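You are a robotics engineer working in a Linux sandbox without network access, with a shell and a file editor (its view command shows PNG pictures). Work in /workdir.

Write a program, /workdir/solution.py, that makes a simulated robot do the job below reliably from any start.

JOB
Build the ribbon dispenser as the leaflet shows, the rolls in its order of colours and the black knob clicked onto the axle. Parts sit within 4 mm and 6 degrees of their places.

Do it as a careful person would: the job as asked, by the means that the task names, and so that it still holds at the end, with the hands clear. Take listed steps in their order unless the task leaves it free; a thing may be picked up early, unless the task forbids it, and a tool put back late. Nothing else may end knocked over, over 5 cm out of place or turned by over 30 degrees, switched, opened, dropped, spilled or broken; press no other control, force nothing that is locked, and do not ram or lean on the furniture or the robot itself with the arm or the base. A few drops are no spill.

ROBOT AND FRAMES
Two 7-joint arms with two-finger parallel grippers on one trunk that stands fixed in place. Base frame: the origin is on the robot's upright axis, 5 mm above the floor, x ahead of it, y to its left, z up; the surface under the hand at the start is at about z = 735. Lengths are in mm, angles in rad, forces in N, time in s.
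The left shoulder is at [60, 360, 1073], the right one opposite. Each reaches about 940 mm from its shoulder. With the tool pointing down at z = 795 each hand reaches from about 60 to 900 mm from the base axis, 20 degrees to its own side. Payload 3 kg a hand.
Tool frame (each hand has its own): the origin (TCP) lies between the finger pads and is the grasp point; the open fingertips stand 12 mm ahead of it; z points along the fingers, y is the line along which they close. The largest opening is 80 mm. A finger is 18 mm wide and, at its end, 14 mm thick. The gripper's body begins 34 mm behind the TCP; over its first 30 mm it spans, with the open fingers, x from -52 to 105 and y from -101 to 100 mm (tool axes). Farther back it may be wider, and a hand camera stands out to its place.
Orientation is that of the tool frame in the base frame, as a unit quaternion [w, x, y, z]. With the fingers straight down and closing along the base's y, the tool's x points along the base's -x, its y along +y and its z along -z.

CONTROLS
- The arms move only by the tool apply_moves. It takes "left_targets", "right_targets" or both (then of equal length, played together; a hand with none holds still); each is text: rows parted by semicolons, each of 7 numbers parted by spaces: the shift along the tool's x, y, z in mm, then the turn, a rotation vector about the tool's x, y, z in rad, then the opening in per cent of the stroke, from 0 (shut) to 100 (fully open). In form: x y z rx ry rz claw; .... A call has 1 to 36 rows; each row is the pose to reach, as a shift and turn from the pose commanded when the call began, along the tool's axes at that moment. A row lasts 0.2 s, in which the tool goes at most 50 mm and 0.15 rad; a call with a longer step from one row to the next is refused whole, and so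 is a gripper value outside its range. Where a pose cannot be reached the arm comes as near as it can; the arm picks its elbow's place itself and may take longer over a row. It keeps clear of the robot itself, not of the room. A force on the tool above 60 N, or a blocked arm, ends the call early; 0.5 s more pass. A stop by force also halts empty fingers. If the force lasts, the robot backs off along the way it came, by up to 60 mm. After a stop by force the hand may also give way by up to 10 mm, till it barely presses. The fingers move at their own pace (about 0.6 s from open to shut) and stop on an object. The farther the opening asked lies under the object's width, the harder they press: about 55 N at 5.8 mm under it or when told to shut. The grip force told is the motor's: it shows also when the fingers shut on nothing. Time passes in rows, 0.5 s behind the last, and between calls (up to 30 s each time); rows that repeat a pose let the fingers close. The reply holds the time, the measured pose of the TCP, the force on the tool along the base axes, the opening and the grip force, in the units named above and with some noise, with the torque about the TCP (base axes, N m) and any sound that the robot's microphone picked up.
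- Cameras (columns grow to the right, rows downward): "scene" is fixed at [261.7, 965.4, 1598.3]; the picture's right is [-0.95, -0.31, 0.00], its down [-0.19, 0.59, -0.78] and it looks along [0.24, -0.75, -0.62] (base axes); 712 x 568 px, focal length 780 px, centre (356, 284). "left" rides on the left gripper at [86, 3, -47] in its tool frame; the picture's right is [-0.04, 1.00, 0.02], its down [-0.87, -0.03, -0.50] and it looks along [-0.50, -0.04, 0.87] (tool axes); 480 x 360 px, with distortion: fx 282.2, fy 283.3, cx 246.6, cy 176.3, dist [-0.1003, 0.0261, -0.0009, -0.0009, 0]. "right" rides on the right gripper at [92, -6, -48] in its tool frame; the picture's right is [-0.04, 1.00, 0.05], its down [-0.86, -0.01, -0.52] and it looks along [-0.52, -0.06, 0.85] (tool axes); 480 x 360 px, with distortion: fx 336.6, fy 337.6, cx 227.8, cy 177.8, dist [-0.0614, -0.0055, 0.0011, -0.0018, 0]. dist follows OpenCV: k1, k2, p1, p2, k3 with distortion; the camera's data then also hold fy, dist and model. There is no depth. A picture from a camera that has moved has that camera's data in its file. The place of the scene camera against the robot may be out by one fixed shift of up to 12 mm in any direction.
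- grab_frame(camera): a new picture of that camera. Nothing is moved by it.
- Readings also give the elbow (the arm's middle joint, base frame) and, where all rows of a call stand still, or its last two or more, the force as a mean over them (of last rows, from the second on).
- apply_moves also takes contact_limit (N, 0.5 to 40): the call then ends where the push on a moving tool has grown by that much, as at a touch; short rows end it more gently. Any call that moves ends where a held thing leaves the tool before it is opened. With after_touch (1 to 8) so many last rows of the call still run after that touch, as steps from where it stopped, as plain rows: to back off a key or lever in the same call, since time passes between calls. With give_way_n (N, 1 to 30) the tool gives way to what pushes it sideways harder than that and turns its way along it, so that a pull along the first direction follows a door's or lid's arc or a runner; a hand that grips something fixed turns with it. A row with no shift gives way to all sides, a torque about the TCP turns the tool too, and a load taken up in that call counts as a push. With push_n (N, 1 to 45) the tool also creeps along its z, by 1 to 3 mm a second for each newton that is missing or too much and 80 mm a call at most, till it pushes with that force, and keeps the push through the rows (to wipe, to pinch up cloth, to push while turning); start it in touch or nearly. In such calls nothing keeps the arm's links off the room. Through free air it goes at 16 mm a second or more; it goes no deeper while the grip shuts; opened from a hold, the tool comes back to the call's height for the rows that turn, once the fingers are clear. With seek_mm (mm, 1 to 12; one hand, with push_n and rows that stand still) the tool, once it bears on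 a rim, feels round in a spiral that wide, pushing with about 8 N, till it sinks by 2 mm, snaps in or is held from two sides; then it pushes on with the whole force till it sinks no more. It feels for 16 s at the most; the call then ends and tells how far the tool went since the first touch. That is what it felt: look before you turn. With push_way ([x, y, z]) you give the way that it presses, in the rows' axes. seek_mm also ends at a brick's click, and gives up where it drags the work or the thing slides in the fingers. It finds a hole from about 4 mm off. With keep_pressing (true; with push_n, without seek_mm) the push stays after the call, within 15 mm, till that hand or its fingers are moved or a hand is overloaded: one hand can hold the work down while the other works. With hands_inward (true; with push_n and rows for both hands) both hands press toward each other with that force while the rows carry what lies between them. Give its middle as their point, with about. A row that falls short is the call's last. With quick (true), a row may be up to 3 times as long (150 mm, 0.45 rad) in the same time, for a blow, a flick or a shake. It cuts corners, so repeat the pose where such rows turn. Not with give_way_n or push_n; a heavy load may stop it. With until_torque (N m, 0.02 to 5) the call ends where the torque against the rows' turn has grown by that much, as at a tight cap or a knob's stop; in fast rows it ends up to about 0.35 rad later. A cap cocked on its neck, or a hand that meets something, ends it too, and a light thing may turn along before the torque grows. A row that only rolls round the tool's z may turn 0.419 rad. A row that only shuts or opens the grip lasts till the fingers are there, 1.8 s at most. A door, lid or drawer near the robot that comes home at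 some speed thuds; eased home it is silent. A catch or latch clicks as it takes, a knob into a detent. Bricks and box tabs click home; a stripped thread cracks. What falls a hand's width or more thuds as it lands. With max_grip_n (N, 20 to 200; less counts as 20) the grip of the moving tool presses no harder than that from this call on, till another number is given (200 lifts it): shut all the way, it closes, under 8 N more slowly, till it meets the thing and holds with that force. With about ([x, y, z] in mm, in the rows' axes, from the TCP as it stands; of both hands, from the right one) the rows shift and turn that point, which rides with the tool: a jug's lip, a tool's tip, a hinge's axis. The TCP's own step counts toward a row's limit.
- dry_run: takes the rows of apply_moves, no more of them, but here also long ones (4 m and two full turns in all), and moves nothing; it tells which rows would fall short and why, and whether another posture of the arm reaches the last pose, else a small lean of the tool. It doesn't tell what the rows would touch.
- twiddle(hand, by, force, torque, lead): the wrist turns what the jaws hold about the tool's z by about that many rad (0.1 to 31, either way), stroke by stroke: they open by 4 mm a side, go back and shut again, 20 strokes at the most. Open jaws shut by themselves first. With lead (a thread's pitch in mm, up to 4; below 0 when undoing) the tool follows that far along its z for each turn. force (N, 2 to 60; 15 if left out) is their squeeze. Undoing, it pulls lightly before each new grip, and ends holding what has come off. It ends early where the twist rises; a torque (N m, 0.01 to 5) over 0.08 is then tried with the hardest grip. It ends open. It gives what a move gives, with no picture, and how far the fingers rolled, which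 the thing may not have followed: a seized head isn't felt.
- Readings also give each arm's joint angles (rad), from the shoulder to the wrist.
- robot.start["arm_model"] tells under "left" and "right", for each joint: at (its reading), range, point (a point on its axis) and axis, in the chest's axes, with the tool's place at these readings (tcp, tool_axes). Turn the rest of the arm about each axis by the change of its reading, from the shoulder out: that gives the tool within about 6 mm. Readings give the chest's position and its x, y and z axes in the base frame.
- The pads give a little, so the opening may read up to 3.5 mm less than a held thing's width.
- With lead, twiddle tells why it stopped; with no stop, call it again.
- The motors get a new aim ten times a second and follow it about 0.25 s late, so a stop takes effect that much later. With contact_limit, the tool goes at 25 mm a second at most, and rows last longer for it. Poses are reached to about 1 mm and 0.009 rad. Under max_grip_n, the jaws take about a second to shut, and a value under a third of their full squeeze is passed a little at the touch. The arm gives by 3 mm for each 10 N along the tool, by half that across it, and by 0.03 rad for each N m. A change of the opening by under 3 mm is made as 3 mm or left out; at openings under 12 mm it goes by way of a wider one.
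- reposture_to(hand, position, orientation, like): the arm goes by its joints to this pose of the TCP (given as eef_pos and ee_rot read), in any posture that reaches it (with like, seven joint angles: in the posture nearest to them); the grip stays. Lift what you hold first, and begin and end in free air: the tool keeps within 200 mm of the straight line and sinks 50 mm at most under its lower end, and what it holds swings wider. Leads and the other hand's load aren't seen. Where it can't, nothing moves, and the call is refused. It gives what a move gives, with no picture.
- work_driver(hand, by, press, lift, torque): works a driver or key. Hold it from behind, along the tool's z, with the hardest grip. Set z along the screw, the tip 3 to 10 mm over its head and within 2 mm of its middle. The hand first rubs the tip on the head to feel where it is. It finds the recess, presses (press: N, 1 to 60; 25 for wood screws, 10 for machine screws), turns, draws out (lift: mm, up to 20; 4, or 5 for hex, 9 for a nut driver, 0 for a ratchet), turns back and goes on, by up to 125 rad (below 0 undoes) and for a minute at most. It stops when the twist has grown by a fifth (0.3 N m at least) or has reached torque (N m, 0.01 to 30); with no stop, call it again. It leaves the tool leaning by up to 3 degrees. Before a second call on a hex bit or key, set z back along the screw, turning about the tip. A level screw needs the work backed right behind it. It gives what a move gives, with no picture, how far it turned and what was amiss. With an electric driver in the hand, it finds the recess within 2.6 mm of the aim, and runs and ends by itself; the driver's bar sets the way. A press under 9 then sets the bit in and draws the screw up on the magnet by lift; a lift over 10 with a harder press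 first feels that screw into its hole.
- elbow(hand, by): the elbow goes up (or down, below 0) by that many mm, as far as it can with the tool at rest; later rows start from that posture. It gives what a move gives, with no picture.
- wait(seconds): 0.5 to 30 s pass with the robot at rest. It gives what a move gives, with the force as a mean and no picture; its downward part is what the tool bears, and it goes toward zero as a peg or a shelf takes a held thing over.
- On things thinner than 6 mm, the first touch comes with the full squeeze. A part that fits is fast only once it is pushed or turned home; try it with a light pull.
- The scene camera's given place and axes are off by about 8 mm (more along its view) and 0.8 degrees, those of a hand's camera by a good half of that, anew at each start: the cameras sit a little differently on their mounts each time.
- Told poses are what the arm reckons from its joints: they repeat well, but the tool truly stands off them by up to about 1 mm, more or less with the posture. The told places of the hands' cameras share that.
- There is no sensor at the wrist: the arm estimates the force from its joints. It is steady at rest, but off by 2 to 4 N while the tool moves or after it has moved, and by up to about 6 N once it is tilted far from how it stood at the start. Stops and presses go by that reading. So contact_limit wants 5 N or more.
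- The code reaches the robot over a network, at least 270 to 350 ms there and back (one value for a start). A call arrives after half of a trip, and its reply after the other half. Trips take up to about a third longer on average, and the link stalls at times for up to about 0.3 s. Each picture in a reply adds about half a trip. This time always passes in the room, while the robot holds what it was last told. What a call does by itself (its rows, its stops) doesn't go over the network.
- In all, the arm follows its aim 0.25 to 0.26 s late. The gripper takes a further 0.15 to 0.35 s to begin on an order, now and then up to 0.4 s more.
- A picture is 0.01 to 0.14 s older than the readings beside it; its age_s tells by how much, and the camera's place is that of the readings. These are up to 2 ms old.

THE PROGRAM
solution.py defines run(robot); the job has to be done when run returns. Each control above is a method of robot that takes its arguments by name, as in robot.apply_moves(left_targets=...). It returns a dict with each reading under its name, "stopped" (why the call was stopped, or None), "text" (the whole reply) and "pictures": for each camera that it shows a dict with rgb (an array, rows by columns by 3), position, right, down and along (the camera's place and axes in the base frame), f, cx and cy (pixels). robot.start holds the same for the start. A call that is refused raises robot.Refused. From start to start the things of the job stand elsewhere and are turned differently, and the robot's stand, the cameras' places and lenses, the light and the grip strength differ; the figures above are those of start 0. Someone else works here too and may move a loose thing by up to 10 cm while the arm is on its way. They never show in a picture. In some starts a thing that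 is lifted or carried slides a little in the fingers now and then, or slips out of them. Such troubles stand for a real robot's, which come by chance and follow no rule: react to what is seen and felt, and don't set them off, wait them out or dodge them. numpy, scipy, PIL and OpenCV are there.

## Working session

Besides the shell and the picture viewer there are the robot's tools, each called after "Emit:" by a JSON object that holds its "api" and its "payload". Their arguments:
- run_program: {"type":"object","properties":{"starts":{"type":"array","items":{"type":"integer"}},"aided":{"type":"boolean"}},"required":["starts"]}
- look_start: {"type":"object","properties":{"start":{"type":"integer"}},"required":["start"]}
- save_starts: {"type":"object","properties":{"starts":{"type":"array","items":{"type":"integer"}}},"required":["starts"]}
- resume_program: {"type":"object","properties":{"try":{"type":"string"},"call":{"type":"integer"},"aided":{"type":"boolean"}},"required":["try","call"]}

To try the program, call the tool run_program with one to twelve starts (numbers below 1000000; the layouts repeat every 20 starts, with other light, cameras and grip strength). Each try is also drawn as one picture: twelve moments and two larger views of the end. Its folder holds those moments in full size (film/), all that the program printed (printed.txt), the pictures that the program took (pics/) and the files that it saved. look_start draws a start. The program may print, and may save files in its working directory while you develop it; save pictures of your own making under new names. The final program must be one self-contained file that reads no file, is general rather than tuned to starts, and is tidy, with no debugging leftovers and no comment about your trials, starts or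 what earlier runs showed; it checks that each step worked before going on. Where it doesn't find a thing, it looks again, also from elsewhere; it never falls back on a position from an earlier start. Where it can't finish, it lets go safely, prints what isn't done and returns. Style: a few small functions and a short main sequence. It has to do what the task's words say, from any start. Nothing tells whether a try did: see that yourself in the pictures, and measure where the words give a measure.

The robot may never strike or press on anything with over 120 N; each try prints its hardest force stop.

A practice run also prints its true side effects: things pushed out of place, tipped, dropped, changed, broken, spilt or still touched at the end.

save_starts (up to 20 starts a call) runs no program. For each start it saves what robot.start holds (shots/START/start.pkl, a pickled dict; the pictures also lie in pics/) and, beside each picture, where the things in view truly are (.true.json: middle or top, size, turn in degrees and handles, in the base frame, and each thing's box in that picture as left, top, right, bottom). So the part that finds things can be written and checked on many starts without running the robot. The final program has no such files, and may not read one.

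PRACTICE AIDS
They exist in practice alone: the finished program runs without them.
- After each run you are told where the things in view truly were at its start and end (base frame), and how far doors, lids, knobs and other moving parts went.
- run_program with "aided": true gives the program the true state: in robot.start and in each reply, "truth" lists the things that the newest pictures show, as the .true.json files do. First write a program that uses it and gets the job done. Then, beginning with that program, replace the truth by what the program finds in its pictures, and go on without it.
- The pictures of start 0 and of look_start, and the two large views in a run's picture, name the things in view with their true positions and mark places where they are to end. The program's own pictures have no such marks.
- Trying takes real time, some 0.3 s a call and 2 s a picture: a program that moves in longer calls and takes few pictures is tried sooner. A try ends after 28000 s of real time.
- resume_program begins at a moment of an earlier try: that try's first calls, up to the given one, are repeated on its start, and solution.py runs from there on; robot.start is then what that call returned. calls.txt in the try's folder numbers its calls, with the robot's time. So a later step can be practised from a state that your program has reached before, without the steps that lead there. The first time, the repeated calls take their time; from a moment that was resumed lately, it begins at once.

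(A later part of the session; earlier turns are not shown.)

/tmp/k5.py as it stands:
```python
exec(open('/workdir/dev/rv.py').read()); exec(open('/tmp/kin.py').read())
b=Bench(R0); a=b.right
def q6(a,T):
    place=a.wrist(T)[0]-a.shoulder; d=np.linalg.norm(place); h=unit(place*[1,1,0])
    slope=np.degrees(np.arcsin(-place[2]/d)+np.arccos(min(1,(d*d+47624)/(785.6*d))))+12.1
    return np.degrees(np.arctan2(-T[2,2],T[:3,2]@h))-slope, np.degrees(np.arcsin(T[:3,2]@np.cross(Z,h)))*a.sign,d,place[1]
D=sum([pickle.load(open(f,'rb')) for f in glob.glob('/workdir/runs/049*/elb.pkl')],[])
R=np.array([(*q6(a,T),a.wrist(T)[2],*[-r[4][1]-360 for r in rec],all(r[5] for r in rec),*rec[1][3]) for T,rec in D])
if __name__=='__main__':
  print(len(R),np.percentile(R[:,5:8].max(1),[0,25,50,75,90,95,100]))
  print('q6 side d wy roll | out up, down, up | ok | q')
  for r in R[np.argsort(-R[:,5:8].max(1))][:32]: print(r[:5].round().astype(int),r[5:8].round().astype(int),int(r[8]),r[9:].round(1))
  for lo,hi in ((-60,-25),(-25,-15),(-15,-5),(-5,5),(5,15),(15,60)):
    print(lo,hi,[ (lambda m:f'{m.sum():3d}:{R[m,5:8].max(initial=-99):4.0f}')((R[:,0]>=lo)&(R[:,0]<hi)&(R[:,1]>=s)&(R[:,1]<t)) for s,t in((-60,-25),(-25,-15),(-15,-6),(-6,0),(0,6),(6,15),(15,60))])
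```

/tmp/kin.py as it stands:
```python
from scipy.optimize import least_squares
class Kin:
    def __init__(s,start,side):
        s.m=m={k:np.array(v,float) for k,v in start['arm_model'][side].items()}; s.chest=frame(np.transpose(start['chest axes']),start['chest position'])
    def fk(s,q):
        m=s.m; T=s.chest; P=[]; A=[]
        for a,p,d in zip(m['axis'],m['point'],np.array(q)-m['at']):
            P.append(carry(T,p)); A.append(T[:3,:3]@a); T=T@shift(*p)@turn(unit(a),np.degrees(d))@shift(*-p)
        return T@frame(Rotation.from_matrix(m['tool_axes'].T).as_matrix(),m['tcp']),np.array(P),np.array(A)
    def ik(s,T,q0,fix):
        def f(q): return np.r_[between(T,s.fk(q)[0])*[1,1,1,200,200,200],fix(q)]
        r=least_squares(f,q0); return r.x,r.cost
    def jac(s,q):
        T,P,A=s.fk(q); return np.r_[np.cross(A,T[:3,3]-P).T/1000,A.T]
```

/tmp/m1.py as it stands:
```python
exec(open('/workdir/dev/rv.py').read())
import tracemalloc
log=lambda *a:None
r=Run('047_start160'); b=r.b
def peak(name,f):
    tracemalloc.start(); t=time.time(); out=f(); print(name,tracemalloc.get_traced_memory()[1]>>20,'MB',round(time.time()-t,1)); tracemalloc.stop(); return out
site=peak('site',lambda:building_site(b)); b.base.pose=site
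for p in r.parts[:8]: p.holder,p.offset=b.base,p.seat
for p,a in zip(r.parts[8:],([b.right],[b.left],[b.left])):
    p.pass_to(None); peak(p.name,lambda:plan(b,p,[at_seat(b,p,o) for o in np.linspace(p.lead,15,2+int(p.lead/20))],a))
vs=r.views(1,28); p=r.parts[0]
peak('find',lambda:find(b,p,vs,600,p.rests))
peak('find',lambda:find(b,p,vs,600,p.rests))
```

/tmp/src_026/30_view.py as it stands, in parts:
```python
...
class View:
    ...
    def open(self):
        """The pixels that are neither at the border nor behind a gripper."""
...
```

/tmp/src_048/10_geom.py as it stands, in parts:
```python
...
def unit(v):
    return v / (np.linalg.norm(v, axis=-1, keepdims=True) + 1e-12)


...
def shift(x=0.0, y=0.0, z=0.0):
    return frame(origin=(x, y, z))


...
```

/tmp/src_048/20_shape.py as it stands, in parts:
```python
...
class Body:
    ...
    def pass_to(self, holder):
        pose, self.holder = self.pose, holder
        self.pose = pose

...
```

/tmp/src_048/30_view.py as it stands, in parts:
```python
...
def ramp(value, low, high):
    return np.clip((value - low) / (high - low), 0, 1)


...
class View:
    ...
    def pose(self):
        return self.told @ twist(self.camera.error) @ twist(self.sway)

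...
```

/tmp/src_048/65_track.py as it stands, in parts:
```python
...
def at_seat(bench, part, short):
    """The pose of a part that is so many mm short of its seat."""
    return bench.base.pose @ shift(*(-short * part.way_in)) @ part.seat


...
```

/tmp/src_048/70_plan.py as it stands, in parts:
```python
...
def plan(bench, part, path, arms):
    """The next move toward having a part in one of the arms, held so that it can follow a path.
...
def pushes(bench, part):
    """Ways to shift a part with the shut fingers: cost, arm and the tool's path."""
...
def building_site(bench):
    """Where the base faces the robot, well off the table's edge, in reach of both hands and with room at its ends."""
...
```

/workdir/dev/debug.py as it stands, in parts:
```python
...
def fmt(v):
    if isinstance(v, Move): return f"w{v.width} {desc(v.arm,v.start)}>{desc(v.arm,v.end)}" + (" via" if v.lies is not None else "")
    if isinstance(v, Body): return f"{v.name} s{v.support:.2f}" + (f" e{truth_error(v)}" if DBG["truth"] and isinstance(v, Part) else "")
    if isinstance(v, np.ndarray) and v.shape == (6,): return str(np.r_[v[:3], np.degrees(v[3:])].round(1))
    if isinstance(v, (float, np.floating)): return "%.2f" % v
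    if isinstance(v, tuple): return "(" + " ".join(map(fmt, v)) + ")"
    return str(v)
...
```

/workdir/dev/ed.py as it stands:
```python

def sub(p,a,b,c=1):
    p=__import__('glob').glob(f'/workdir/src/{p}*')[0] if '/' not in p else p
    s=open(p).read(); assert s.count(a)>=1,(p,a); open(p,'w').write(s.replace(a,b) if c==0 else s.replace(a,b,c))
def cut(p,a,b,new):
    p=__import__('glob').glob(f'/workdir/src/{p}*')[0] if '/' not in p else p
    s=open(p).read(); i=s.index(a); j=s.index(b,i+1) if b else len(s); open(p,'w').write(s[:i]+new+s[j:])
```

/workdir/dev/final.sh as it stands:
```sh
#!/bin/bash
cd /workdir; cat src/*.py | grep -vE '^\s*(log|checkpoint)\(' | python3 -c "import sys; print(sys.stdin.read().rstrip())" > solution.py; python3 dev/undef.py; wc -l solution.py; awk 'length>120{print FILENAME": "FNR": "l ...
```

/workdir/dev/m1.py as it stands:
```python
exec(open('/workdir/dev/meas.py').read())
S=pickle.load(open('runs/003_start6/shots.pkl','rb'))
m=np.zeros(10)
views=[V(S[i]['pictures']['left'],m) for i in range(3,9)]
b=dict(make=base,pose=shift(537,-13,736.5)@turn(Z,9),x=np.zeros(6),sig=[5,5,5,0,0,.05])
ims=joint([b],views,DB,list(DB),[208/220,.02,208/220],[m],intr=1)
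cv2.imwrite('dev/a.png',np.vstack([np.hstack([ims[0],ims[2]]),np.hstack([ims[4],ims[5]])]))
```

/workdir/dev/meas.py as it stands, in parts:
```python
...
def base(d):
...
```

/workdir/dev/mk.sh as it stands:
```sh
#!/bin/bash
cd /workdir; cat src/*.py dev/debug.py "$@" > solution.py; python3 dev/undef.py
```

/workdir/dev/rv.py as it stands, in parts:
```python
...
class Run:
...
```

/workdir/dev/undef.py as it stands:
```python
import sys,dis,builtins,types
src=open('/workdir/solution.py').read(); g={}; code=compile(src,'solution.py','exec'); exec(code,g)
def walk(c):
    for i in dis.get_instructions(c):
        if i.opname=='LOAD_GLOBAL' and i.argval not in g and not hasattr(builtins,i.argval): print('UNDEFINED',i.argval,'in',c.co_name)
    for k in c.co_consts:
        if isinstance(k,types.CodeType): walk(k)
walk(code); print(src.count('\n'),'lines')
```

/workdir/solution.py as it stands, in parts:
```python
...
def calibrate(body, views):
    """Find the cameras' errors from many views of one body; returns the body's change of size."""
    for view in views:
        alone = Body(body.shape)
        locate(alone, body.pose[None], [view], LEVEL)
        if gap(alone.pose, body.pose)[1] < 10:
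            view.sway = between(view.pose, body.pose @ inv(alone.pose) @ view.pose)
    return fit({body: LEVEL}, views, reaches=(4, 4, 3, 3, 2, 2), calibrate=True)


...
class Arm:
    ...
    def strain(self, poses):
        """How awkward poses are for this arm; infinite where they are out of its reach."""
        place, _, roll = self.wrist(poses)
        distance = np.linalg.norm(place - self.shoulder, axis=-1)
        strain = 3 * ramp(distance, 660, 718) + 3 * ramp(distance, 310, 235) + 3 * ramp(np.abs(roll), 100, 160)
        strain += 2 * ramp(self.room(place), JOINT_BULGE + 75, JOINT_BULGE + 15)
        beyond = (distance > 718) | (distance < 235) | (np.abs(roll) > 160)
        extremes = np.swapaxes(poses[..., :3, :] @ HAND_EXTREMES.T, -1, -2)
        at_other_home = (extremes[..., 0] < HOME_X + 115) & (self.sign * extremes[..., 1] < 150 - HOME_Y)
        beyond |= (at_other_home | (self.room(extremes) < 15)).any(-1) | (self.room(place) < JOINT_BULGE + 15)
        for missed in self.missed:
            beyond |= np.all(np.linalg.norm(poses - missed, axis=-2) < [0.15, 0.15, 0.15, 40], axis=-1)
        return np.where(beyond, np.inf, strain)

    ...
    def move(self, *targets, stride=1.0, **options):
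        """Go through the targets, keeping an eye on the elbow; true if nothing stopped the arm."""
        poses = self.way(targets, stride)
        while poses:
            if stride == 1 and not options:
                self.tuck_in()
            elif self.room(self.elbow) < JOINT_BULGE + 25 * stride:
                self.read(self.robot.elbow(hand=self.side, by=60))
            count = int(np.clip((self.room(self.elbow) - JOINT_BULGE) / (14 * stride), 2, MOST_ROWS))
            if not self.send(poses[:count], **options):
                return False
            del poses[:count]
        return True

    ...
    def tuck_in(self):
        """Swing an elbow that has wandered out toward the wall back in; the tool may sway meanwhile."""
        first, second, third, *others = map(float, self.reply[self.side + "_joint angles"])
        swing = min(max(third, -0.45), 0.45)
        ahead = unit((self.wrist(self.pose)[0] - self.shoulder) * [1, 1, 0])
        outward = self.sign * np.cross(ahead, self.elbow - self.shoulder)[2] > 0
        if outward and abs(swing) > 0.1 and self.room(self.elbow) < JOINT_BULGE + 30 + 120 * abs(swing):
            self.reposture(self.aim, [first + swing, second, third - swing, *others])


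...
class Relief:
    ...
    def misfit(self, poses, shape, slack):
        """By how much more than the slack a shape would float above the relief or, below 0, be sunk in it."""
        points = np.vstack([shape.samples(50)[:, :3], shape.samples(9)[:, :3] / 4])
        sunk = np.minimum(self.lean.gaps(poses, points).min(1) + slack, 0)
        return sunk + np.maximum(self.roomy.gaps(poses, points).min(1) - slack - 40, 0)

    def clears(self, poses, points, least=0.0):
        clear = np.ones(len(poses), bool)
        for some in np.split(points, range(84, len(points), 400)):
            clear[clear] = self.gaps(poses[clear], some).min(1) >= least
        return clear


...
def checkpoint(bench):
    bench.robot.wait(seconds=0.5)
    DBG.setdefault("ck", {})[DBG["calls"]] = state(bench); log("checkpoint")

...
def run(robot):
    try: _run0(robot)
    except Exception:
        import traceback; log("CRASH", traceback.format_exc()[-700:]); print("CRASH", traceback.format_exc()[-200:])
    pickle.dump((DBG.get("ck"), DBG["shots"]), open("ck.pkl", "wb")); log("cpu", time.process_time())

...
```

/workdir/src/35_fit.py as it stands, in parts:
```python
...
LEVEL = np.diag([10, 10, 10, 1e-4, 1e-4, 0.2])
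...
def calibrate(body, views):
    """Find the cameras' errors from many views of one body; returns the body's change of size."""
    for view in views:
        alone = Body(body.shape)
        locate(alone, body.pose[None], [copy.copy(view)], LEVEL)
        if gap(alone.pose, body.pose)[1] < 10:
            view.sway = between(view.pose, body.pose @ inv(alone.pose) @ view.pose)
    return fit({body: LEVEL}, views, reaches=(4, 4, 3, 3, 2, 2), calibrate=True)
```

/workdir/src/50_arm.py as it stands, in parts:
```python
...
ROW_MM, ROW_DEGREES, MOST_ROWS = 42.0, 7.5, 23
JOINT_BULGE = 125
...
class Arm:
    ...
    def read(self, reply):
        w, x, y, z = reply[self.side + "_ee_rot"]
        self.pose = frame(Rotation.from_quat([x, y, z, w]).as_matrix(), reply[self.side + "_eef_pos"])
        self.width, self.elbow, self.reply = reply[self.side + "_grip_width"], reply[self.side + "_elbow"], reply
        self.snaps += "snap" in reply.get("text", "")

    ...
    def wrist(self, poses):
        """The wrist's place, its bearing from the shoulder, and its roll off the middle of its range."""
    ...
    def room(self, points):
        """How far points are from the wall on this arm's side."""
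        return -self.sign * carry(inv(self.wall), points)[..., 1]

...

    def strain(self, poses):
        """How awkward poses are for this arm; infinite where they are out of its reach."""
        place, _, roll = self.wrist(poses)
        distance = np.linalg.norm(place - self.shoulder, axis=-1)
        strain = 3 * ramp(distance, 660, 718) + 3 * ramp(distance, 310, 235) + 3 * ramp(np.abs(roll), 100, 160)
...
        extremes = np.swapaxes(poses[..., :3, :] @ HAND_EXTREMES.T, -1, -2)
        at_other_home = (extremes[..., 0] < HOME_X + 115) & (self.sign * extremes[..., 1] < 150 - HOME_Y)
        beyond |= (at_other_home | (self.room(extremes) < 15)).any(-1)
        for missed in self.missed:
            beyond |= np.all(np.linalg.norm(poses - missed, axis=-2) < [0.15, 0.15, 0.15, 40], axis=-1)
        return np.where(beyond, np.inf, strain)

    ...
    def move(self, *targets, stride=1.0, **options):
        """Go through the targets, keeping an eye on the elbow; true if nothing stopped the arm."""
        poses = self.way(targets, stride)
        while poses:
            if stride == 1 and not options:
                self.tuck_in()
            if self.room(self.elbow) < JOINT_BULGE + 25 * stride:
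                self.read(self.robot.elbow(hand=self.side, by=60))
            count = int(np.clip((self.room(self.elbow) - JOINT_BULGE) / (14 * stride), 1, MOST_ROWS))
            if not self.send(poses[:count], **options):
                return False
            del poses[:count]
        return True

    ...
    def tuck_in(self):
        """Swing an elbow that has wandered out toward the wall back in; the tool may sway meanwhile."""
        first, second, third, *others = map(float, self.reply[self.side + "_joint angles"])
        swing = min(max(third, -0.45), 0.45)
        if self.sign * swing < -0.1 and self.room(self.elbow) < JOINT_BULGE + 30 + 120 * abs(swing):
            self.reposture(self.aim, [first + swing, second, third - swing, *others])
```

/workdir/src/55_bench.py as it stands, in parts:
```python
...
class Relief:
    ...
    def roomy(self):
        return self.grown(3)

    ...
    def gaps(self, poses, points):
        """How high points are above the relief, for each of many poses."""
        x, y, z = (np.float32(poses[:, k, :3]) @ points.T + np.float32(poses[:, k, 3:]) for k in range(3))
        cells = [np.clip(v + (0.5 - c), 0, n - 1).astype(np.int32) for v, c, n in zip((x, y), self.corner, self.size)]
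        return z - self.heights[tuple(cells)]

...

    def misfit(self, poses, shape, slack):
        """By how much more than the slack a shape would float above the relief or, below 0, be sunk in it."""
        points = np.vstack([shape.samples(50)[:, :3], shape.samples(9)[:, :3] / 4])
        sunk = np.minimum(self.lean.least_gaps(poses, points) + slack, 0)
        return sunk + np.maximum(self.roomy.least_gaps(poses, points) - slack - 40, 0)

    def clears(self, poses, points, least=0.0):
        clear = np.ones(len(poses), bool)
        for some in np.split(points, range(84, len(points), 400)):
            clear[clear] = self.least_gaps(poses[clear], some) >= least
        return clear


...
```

```bash
cd /workdir && python3 - <<'E'
exec(open('/workdir/dev/ed.py').read())
sub('50','''        ahead = unit((self.wrist(self.pose)[0] - self.shoulder) * [1, 1, 0])
        outward = self.sign * np.cross(ahead, self.elbow - self.shoulder)[2] > 0
        if outward and abs(swing) > 0.1 and self.room''','''        if self.sign * swing < -0.1 and self.room''')
sub('50','''    def strain(self, poses):
''','''    def elbow_room(self, poses, wrists):
        """The least room left to the elbow, which swings out when the tool leans close to the shoulder."""
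        reach, lean = wrists - self.shoulder, poses[..., :3, 2] * [1, 1, 0]
        sideways = np.abs(np.cross(unit(reach * [1, 1, 0]), lean)[..., 2])
        swing = 55 + 150 * np.linalg.norm(lean, axis=-1) + 130 * sideways
        return self.room(self.shoulder + 0.3 * reach) - swing * ramp(np.linalg.norm(reach, axis=-1), 380, 320)

    def strain(self, poses):
''')
sub('50','''        strain += 2 * ramp(self.room(place), JOINT_BULGE + 75, JOINT_BULGE + 15)
        beyond = (distance > 718) | (distance < 235) | (np.abs(roll) > 160)
''','''        room = np.minimum(self.room(place), self.elbow_room(poses, place))
        strain += 2 * ramp(room, JOINT_BULGE + 75, JOINT_BULGE + 15)
        beyond = (distance > 718) | (distance < 235) | (np.abs(roll) > 160) | (room < JOINT_BULGE + 15)
''')
sub('50','.any(-1) | (self.room(place) < JOINT_BULGE + 15)\n','.any(-1)\n')
sub('50','            elif self.room(self.elbow) < JOINT_BULGE + 25 * stride:','            if self.room(self.elbow) < JOINT_BULGE + 25 * stride:')
sub('50','(14 * stride), 2, MOST_ROWS))','(14 * stride), 1, MOST_ROWS))')
sub('55','''    def misfit(self, poses, shape, slack):
''','''    def least_gaps(self, poses, points):
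        return np.concatenate([self.gaps(some, points).min(1) for some in np.array_split(poses, len(poses) // 999 + 1)])

    def misfit(self, poses, shape, slack):
''')
sub('55','self.lean.gaps(poses, points).min(1)','self.lean.least_gaps(poses, points)')
sub('55','self.roomy.gaps(poses, points).min(1)','self.roomy.least_gaps(poses, points)')
sub('55','self.gaps(poses[clear], some).min(1)','self.least_gaps(poses[clear], some)')
sub('35','body.pose[None], [view], LEVEL)','body.pose[None], [copy.copy(view)], LEVEL)')
E
sed -i 's/log("cpu", time.process_time())/import resource; log("cpu", time.process_time(), "rss", resource.getrusage(0).ru_maxrss >> 10)/' dev/debug.py
sed -i 's/log("checkpoint")/import resource; log("checkpoint", resource.getrusage(0).ru_maxrss >> 10)/' dev/debug.py
cat > /tmp/k7.py <<'E'
__name__='x'; exec(open('/tmp/k5.py').read())
O=R[:,5:8].max(1); a.wall=shift(y=-660); T=np.array([t for t,_ in D]); est=a.elbow_room(T,a.wrist(T)[0]); print('true room - est',np.percentile(300-O-est,[0,1,3,10,50]).round())
log=lambda *a:None
for n in ('048_start160','047_start160','028_start100'):
    r=Run(n); b=r.b; b.base.pose=building_site(b)
    for p in r.parts[:10]: p.holder,p.offset=b.base,p.seat
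    p=r.parts[10]; p.pass_to(None)
    try:
        m=plan(b,p,[at_seat(b,p,o) for o in (p.lead,0)],b.arms); print(n,fmt(m),m.arm.elbow_room(m.start,m.arm.wrist(m.start)[0]),b.right.room(b.right.shoulder))
    except Trouble as e: print(n,e,b.right.room(b.right.shoulder))
    print(sorted([(round(c,1),ar.side,pa[0,:3,3].round().tolist(),pa[-1,:3,3].round().tolist()) for c,ar,pa in pushes(b,p)])[:2])
E
python3 /tmp/k7.py; python3 /tmp/m1.py
```

```text
true room - est [-39. -12.  -4.   6.  47.]
048_start160 w20 r(425,-432,760 y74 l0 d262 r36)>r(615,-55,826 y85 l-0 d547 r11) 175.18374903521365 302.77291536851646
[(np.float64(49.3), 'right', [412.0, -371.0, 760.0], [455.0, -383.0, 760.0]), (np.float64(49.5), 'right', [412.0, -371.0, 760.0], [489.0, -393.0, 760.0])]
047_start160 w20 r(425,-432,760 y74 l0 d262 r36)>r(615,-65,826 y85 l-0 d542 r12) 175.6859041346643 302.77291536851646
[(np.float64(49.2), 'right', [412.0, -371.0, 759.0], [455.0, -383.0, 759.0]), (np.float64(49.4), 'right', [412.0, -371.0, 759.0], [489.0, -393.0, 759.0])]
028_start100 w20 r(425,-432,760 y74 l0 d262 r36)>r(615,-65,827 y85 l-0 d542 r12) 176.42492457633261 302.77291536851646
[(np.float64(49.1), 'right', [412.0, -370.0, 759.0], [455.0, -383.0, 759.0]), (np.float64(49.3), 'right', [412.0, -370.0, 759.0], [489.0, -392.0, 759.0])]
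site 96 MB 6.3
axle 39 MB 1.6
knob 138 MB 4.4
rail 67 MB 5.3
find 223 MB 12.2
find 111 MB 9.0
```

```bash
cd /workdir && dev/final.sh; wc solution.py; ls src dev; wc -l src/*; ls /tmp/e2.py
```

```text
1988 lines
1988 solution.py
 1988 12094 95423 solution.py
dev:
a.png
b.png
c.png
cal.py
common.py
debug.py
ed.py
ex1.py
ex2.py
ex3.py
ex4.py
ex5.py
ex6.py
final.sh
l0.png
l10.png
lg.sh
lib0.py
lr.sh
m1.py
m2.py
m_left.png
m_right.png
m_scene.png
meas.py
mk.sh
mm.py
mont.py
moved.py
o1.txt
o2.txt
p.png
par.sh
r.png
res.py
rv.py
shape_old.py
sheet.py
t1.py
t10.py
t11.py
t2.py
t3.py
t4.py
t5.py
t6.py
t7.py
t8.py
t9.py
t9s.sh
tab.py
tr.sh
undef.py
v0.py

src:
10_geom.py
20_shape.py
25_kit.py
30_view.py
35_fit.py
40_parts.py
50_arm.py
55_bench.py
60_survey.py
65_track.py
70_plan.py
80_hand.py
90_steps.py
   78 src/10_geom.py
  158 src/20_shape.py
  105 src/25_kit.py
  160 src/30_view.py
  173 src/35_fit.py
  146 src/40_parts.py
  164 src/50_arm.py
  170 src/55_bench.py
  169 src/60_survey.py
  112 src/65_track.py
  174 src/70_plan.py
  155 src/80_hand.py
  245 src/90_steps.py
 2009 total
/tmp/e2.py
```

```bash
cd /workdir && (timeout 570 python3 /tmp/e2.py 0 >/tmp/o0.txt 2>&1 & timeout 570 python3 /tmp/e2.py 1 >/tmp/o1.txt 2>&1; wait); cat /tmp/o0.txt /tmp/o1.txt | cut -c1-220
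```

```text
0 5s [620. -10.] -95 depth 203 lane 1 room 1 axle[1.5 1.5 1.5 0.5] knob[2.9 inf 1.5 inf] knob@106
2 4s [630.  90.] -90 depth 105 lane 1 room 1 axle[0.5 0.5 1.5 0.5] knob[2.9 inf 1.5 inf] knob@135 NOWAY rail
4 2s [670. -60.] -90 depth 102 lane 1 room 0 axle[1.5 1.5 1.5 0.5] knob[2.9 inf 1.5 inf] knob@207 knob@200
6 3s [600.  70.] -110 depth 197 lane 1 room 0 axle[2.2 2.9 4.2 2.2] knob[2.9 inf 1.5 inf] knob@116
8 2s [630.  50.] -75 depth 158 lane 1 room 0 axle[1.5 1.5 1.5 0.5] axle@177 knob[2.9 inf 2.9 inf] knob@185
10 3s [630. -60.] -105 depth 110 lane 1 room 1 axle[1.5 1.5 3.5 1.2] knob[2.9 inf 1.5 inf] knob@240
12 4s [580.  30.] -80 depth 166 lane 1 room 1 axle[1.5 1.5 1.5 0.5] knob[2.9 inf 1.5 inf] knob@276
14 2s [700. -30.] -105 depth 129 lane 1 room 0 [red rol d666] [green r d668] [yellow  d670] [purple  d666] axle[1.5 2.2 3.5 1.5] knob[3.5 inf 1.5 inf] knob@91
16 4s [ 550. -130.] -60 depth 136 lane 1 room 1 axle[1.5 1.5 1.5 0.5] knob[2.9 inf 3.5 inf] knob@300
18 3s [660. -50.] -90 depth 103 lane 1 room 0 axle[1.2 1.2 2.2 0.5] knob[2.9 inf 1.5 inf] knob@263
1 3s [620. -40.] -90 depth 182 lane 1 room 1 axle[1.5 1.5 1.5 0.5] axle@210 knob[2.9 inf 1.5 inf] knob@85
3 2s [630.   0.] -90 depth 156 lane 0 room 0 axle[1.5 1.5 2.9 1.2] axle@280 knob[2.2 inf 1.5 inf] knob@187
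5 4s [620.  10.] -90 depth 200 lane 1 room 1 axle[1.5 1.5 1.5 0.5] axle@329 knob[2.9 inf 1.5 inf] knob@105
7 3s [650.  30.] -90 depth 126 lane 1 room 0 axle[1.5 1.5 1.5 0.5] knob[2.9 inf 1.5 inf] knob@161
9 2s [630.  10.] -90 depth 137 lane 0 room 0 axle[1.5 1.5 2.2 1.2] knob[3.5 inf 1.5 inf] knob@199
11 2s [680. -80.] -110 depth 134 lane 1 room 0 [green r d676] [red rol d680] [blue ro d667] [purple  d677] axle[1.5 1.5 3.5 1.5] knob[3.5 inf 1.5 inf] knob@67
13 3s [630.   0.] -90 depth 134 lane 1 room 1 axle[1.5 1.5 1.5 1.2] knob[2.9 inf 1.5 inf] knob@88
15 4s [610. -10.] -90 depth 196 lane 1 room 1 axle[1.5 1.5 1.5 0.5] knob[2.9 inf 1.5 inf] knob@106
17 3s [640. -30.] -85 depth 208 lane 1 room 1 axle[1.5 1.5 1.5 0.5] knob[2.9 inf 1.5 inf] knob@138
19 2s [690.  60.] -85 depth 98 lane 0 room 0 axle[3.2 3.2 3.6 2.6] axle@162 knob[2.9 inf 1.5 inf] knob@137 knob@95
```

```bash
cd /workdir && cp solution.py /tmp/final_050.py && rm -rf /tmp/src_050 && cp -r src /tmp/src_050 && dev/mk.sh && tail -30 solution.py && free -m
```

```text
2109 lines
    parts = bench.parts
    def who(h): return None if h is None else bench.boards.index(h) if h in bench.boards else getattr(h, "side", "base")
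    return dict(table=bench.table, scale=parts[0].lead / type(parts[0]).lead, order=[list(HUES).index(p.name.split()[0]) for p in parts[2:8]], rev=True, walls=[a.wall for a in bench.arms],
              flags=[(p.done, p.needs_snap) for p in [bench.base, *parts]], known=[p in bench.things for p in parts],
              arms=[(a.aim, a.opening, a.camera.error, np.median(a.camera.greys, axis=0), a.camera.mount) for a in bench.arms],
              things=[(t.offset, who(t.holder), getattr(t, "width", 0)) for t in [bench.base, bench.leaflet, *bench.boards, *parts]])
def checkpoint(bench):
    bench.robot.wait(seconds=0.5)
    DBG.setdefault("ck", {})[DBG["calls"]] = state(bench); import resource; log("checkpoint", resource.getrusage(0).ru_maxrss >> 10)

def restore(bench, st):
    s = st["scale"]; bench.table = st["table"]
    for a, (aim, op, err, grey, mount) in zip(bench.arms, st["arms"]): a.aim, a.opening, a.camera.error, a.camera.greys, a.camera.mount = aim, op, err, [grey] * 20, mount
    bench.base, bench.leaflet, bench.boards = Base(s), Fixture("leaflet", leaflet_shape(), X), [Fixture("board", roll_board_shape().scaled(s), X), Fixture("board", parts_board_shape().scaled(s), X)]
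    bench.scale = s
    parts = [Cheek(s, -1), Cheek(s, 1), *[Roll(s, c, 5 - i if st.get("rev") else i) for i, c in enumerate(st["order"])], Axle(s), Knob(s), Rail(s)]
    bench.things = [bench.base, bench.leaflet, *bench.boards, *parts]
    for t, (off, who, w) in zip(bench.things, st["things"]): t.offset, t.holder, t.width = off, bench.boards[who] if isinstance(who, int) else who and getattr(bench, who), w
    for p, f in zip([bench.base, *parts], st.get("flags", ())): p.done, p.needs_snap = f
    for a, o in zip(bench.arms, st.get("walls", ())): a.wall = o
    for p, k in zip(parts, st.get("known", ())):
        if not k: bench.things.remove(p)
    return parts

_run0 = run
def run(robot):
    try: _run0(robot)
    except Exception:
        import traceback; log("CRASH", traceback.format_exc()[-700:]); print("CRASH", traceback.format_exc()[-200:])
    pickle.dump((DBG.get("ck"), DBG["shots"]), open("ck.pkl", "wb")); import resource; log("cpu", time.process_time(), "rss", resource.getrusage(0).ru_maxrss >> 10)
               total        used        free      shared  buff/cache   available
Mem:            3984         363        3489          13         386        3621
Swap:              0           0           0
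```

Emit:
{"api": "run_program", "payload": {"starts": [160,180,182,185,188], "aided": true}}

```text
start 160: the program ran to its end; ended at 1493 s after 765 calls; force stops 0; side effects: ribbon rail is still touched; picture: runs/050_start160/film.png
truly, at the start (base frame, mm): ribbon dispenser base middle [602.0, 1.0, 749.0], turned -5.0 degrees; ribbon roll middle [639.0, 200.0, 763.0], turned 11.0 degrees; ribbon roll middle [540.0, 291.0, 765.0], turned -144.0 degrees; ribbon roll middle [537.0, 340.0, 765.0], turned -148.0 degrees; ribbon roll middle [543.0, 243.0, 765.0], turned -144.0 degrees; ribbon roll middle [645.0, 322.0, 765.0], turned -144.0 degrees; ribbon roll middle [648.0, 274.0, 765.0], turned -148.0 degrees; wooden cheek middle [665.0, -319.0, 779.0], turned 74.0 degrees; wooden cheek middle [645.0, -390.0, 779.0], turned 74.0 degrees; steel axle middle [557.0, -339.0, 752.0], turned 164.0 degrees; wooden rail middle [445.0, -380.0, 750.0], turned -107.0 degrees; black end knob middle [584.0, -369.0, 748.0], turned -49.0 degrees; parts board middle [592.0, 283.0, 747.0], turned -86.0 degrees; parts board middle [576.0, -342.0, 744.0], turned -106.0 degrees
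truly, at the end (base frame, mm): ribbon dispenser base middle [616.0, -12.0, 749.0], turned -105.0 degrees; ribbon roll middle [639.0, 45.0, 768.0], turned -15.0 degrees; ribbon roll middle [632.0, 20.0, 769.0], turned -15.0 degrees; ribbon roll middle [626.0, -2.0, 769.0], turned -15.0 degrees; ribbon roll middle [620.0, -25.0, 769.0], turned -15.0 degrees; ribbon roll middle [613.0, -50.0, 769.0], turned -15.0 degrees; ribbon roll middle [608.0, -72.0, 769.0], turned 165.0 degrees; wooden cheek middle [644.0, 61.0, 783.0], turned 75.0 degrees; wooden cheek middle [603.0, -90.0, 782.0], turned 75.0 degrees; steel axle middle [622.0, -15.0, 768.0], turned 165.0 degrees; wooden rail middle [555.0, -366.0, 902.0], turned -147.0 degrees; parts board middle [576.0, -342.0, 744.0], turned -106.0 degrees; parts board middle [591.0, 283.0, 747.0], turned -86.0 degrees
Trying again, as the right arm found no way.
Trying again, as the right arm found no way.
Trying again, as the right arm found no way.
Trying again, as the right arm found no way.
Trying again, as the right arm found no way.
Trying again, as the right arm found no way.
Not finished, as the right arm found no way. Not in place: rail.

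start 180: the program ran to its end; ended at 1686 s after 843 calls; force stops 0; side effects: ribbon rail is still touched; picture: runs/050_start180/film.png
truly, at the start (base frame, mm): ribbon dispenser base middle [602.0, 1.0, 749.0], turned -5.0 degrees; ribbon roll middle [639.0, 200.0, 763.0], turned 11.0 degrees; ribbon roll middle [540.0, 291.0, 765.0], turned -144.0 degrees; ribbon roll middle [537.0, 340.0, 765.0], turned -148.0 degrees; ribbon roll middle [543.0, 243.0, 765.0], turned -144.0 degrees; ribbon roll middle [645.0, 322.0, 765.0], turned -144.0 degrees; ribbon roll middle [648.0, 274.0, 765.0], turned -148.0 degrees; wooden cheek middle [665.0, -319.0, 779.0], turned 74.0 degrees; wooden cheek middle [645.0, -390.0, 779.0], turned 74.0 degrees; steel axle middle [557.0, -339.0, 752.0], turned 164.0 degrees; wooden rail middle [444.0, -380.0, 749.0], turned -106.0 degrees; black end knob middle [584.0, -369.0, 748.0], turned -49.0 degrees; parts board middle [592.0, 283.0, 747.0], turned -86.0 degrees; parts board middle [576.0, -342.0, 744.0], turned -106.0 degrees; leaflet middle [935.0, 36.0, 867.0], turned -90.0 degrees
truly, at the end (base frame, mm): ribbon dispenser base middle [616.0, -4.0, 749.0], turned -95.0 degrees; ribbon roll middle [628.0, 55.0, 769.0], turned 175.0 degrees; ribbon roll middle [626.0, 32.0, 769.0], turned -5.0 degrees; ribbon roll middle [624.0, 8.0, 769.0], turned 175.0 degrees; ribbon roll middle [622.0, -17.0, 769.0], turned -4.0 degrees; ribbon roll middle [620.0, -40.0, 769.0], turned -5.0 degrees; ribbon roll middle [618.0, -65.0, 769.0], turned -5.0 degrees; wooden cheek middle [630.0, 75.0, 782.0], turned 85.0 degrees; wooden cheek middle [616.0, -83.0, 782.0], turned 85.0 degrees; steel axle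 middle [622.0, -6.0, 768.0], turned 175.0 degrees; wooden rail middle [555.0, -365.0, 902.0], turned -147.0 degrees; parts board middle [576.0, -342.0, 744.0], turned -106.0 degrees; parts board middle [591.0, 283.0, 747.0], turned -86.0 degrees
Trying again, as the fingers did not close on the knob.
Trying again, as the right arm found no way.
Trying again, as the right arm found no way.
Trying again, as the right arm found no way.
Trying again, as the right arm found no way.
Trying again, as the right arm found no way.
Trying again, as the right arm found no way.
Not finished, as the right arm found no way. Not in place: rail.

start 182: the program ran to its end; ended at 1784 s after 869 calls; force stops 0; side effects: none; picture: runs/050_start182/film.png
truly, at the start (base frame, mm): ribbon dispenser base middle [712.0, 165.0, 763.0], turned 166.0 degrees; ribbon roll middle [738.0, 462.0, 781.0], turned 10.0 degrees; ribbon roll middle [750.0, 413.0, 781.0], turned -151.0 degrees; ribbon roll middle [637.0, 413.0, 781.0], turned 10.0 degrees; ribbon roll middle [648.0, 364.0, 781.0], turned 16.0 degrees; ribbon roll middle [625.0, 461.0, 781.0], turned -170.0 degrees; ribbon roll middle [761.0, 365.0, 781.0], turned -103.0 degrees; wooden cheek middle [813.0, -214.0, 795.0], turned 66.0 degrees; wooden cheek middle [782.0, -284.0, 795.0], turned 66.0 degrees; steel axle middle [699.0, -220.0, 767.0], turned 156.0 degrees; wooden rail middle [586.0, -152.0, 755.0], turned 63.0 degrees; black end knob middle [806.0, -173.0, 763.0], turned -153.0 degrees; parts board middle [719.0, -225.0, 759.0], turned -114.0 degrees; parts board middle [691.0, 412.0, 761.0], turned -77.0 degrees
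truly, at the end (base frame, mm): ribbon dispenser base middle [626.0, 83.0, 763.0], turned -90.0 degrees; ribbon roll middle [634.0, 145.0, 784.0], turned -180.0 degrees; ribbon roll middle [634.0, 120.0, 784.0], turned 0.0 degrees; ribbon roll middle [634.0, 95.0, 784.0], turned 0.0 degrees; ribbon roll middle [634.0, 71.0, 784.0], turned 0.0 degrees; ribbon roll middle [634.0, 46.0, 784.0], turned 0.0 degrees; ribbon roll middle [634.0, 21.0, 784.0], turned 0.0 degrees; wooden cheek middle [633.0, 166.0, 798.0], turned 90.0 degrees; wooden cheek middle [634.0, 2.0, 798.0], turned 90.0 degrees; steel axle middle [633.0, 82.0, 783.0], turned -180.0 degrees; wooden rail middle [634.0, 84.0, 833.0], turned 90.0 degrees; black end knob middle [632.0, 180.0, 783.0], turned -180.0 degrees; parts board middle [691.0, 413.0, 761.0], turned -77.0 degrees
Trying again, as no way was found to take the rail.
The ribbon dispenser is built.

start 185: the program ran to its end; ended at 1516 s after 732 calls; force stops 0; side effects: none; picture: runs/050_start185/film.png
truly, at the start (base frame, mm): ribbon dispenser base middle [599.0, 157.0, 753.0], turned -142.0 degrees; ribbon roll middle [650.0, 361.0, 770.0], turned 7.0 degrees; ribbon roll middle [532.0, 420.0, 770.0], turned 7.0 degrees; ribbon roll middle [538.0, 371.0, 770.0], turned 7.0 degrees; ribbon roll middle [637.0, 459.0, 770.0], turned 7.0 degrees; ribbon roll middle [525.0, 470.0, 770.0], turned 7.0 degrees; ribbon roll middle [644.0, 410.0, 770.0], turned 7.0 degrees; wooden cheek middle [704.0, -226.0, 784.0], turned 85.0 degrees; wooden cheek middle [723.0, -279.0, 784.0], turned 92.0 degrees; steel axle middle [615.0, -251.0, 755.0], turned -136.0 degrees; wooden rail middle [508.0, -119.0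, 752.0], turned 84.0 degrees; black end knob middle [711.0, -177.0, 753.0], turned 59.0 degrees; parts board middle [585.0, 415.0, 751.0], turned -83.0 degrees; parts board middle [641.0, -252.0, 748.0], turned -88.0 degrees
truly, at the end (base frame, mm): ribbon dispenser base middle [616.0, 12.0, 753.0], turned -91.0 degrees; ribbon roll middle [624.0, 73.0, 774.0], turned -1.0 degrees; ribbon roll middle [624.0, 48.0, 774.0], turned -1.0 degrees; ribbon roll middle [624.0, 23.0, 774.0], turned -1.0 degrees; ribbon roll middle [624.0, -2.0, 774.0], turned 178.0 degrees; ribbon roll middle [623.0, -26.0, 774.0], turned -1.0 degrees; ribbon roll middle [623.0, -51.0, 774.0], turned 179.0 degrees; wooden cheek middle [624.0, 93.0, 788.0], turned -91.0 degrees; wooden cheek middle [623.0, -70.0, 788.0], turned 89.0 degrees; steel axle middle [623.0, 10.0, 773.0], turned 179.0 degrees; wooden rail middle [623.0, 11.0, 823.0], turned 89.0 degrees; parts board middle [584.0, 415.0, 751.0], turned -82.0 degrees; parts board middle [641.0, -252.0, 748.0], turned -88.0 degrees
The ribbon dispenser is built.

start 188: the program ran to its end; ended at 1501 s after 727 calls; force stops 0; side effects: none; picture: runs/050_start188/film.png
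truly, at the start (base frame, mm): ribbon dispenser base middle [658.0, 66.0, 762.0], turned -150.0 degrees; ribbon roll middle [694.0, 290.0, 779.0], turned -35.0 degrees; ribbon roll middle [600.0, 385.0, 779.0], turned -16.0 degrees; ribbon roll middle [684.0, 241.0, 779.0], turned 109.0 degrees; ribbon roll middle [590.0, 336.0, 779.0], turned -16.0 degrees; ribbon roll middle [581.0, 287.0, 779.0], turned -18.0 degrees; ribbon roll middle [704.0, 339.0, 779.0], turned 171.0 degrees; wooden cheek middle [750.0, -119.0, 793.0], turned 103.0 degrees; wooden cheek middle [774.0, -170.0, 793.0], turned 107.0 degrees; steel axle middle [681.0, -188.0, 760.0], turned 39.0 degrees; wooden rail middle [546.0, -264.0, 759.0], turned 93.0 degrees; black end knob middle [625.0, -223.0, 761.0], turned 167.0 degrees; parts board middle [640.0, 314.0, 760.0], turned -101.0 degrees; parts board middle [681.0, -184.0, 757.0], turned -77.0 degrees
truly, at the end (base frame, mm): ribbon dispenser base middle [624.0, 54.0, 762.0], turned -75.0 degrees; ribbon roll middle [615.0, 116.0, 783.0], turned 15.0 degrees; ribbon roll middle [621.0, 92.0, 783.0], turned 15.0 degrees; ribbon roll middle [628.0, 67.0, 783.0], turned 15.0 degrees; ribbon roll middle [635.0, 44.0, 782.0], turned 15.0 degrees; ribbon roll middle [641.0, 20.0, 783.0], turned 15.0 degrees; ribbon roll middle [648.0, -5.0, 783.0], turned -165.0 degrees; wooden cheek middle [653.0, -23.0, 797.0], turned 105.0 degrees; wooden cheek middle [609.0, 136.0, 797.0], turned 105.0 degrees; steel axle middle [631.0, 55.0, 782.0], turned -165.0 degrees; wooden rail middle [631.0, 57.0, 832.0], turned 105.0 degrees; parts board middle [642.0, 313.0, 760.0], turned -101.0 degrees
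The ribbon dispenser is built.
```

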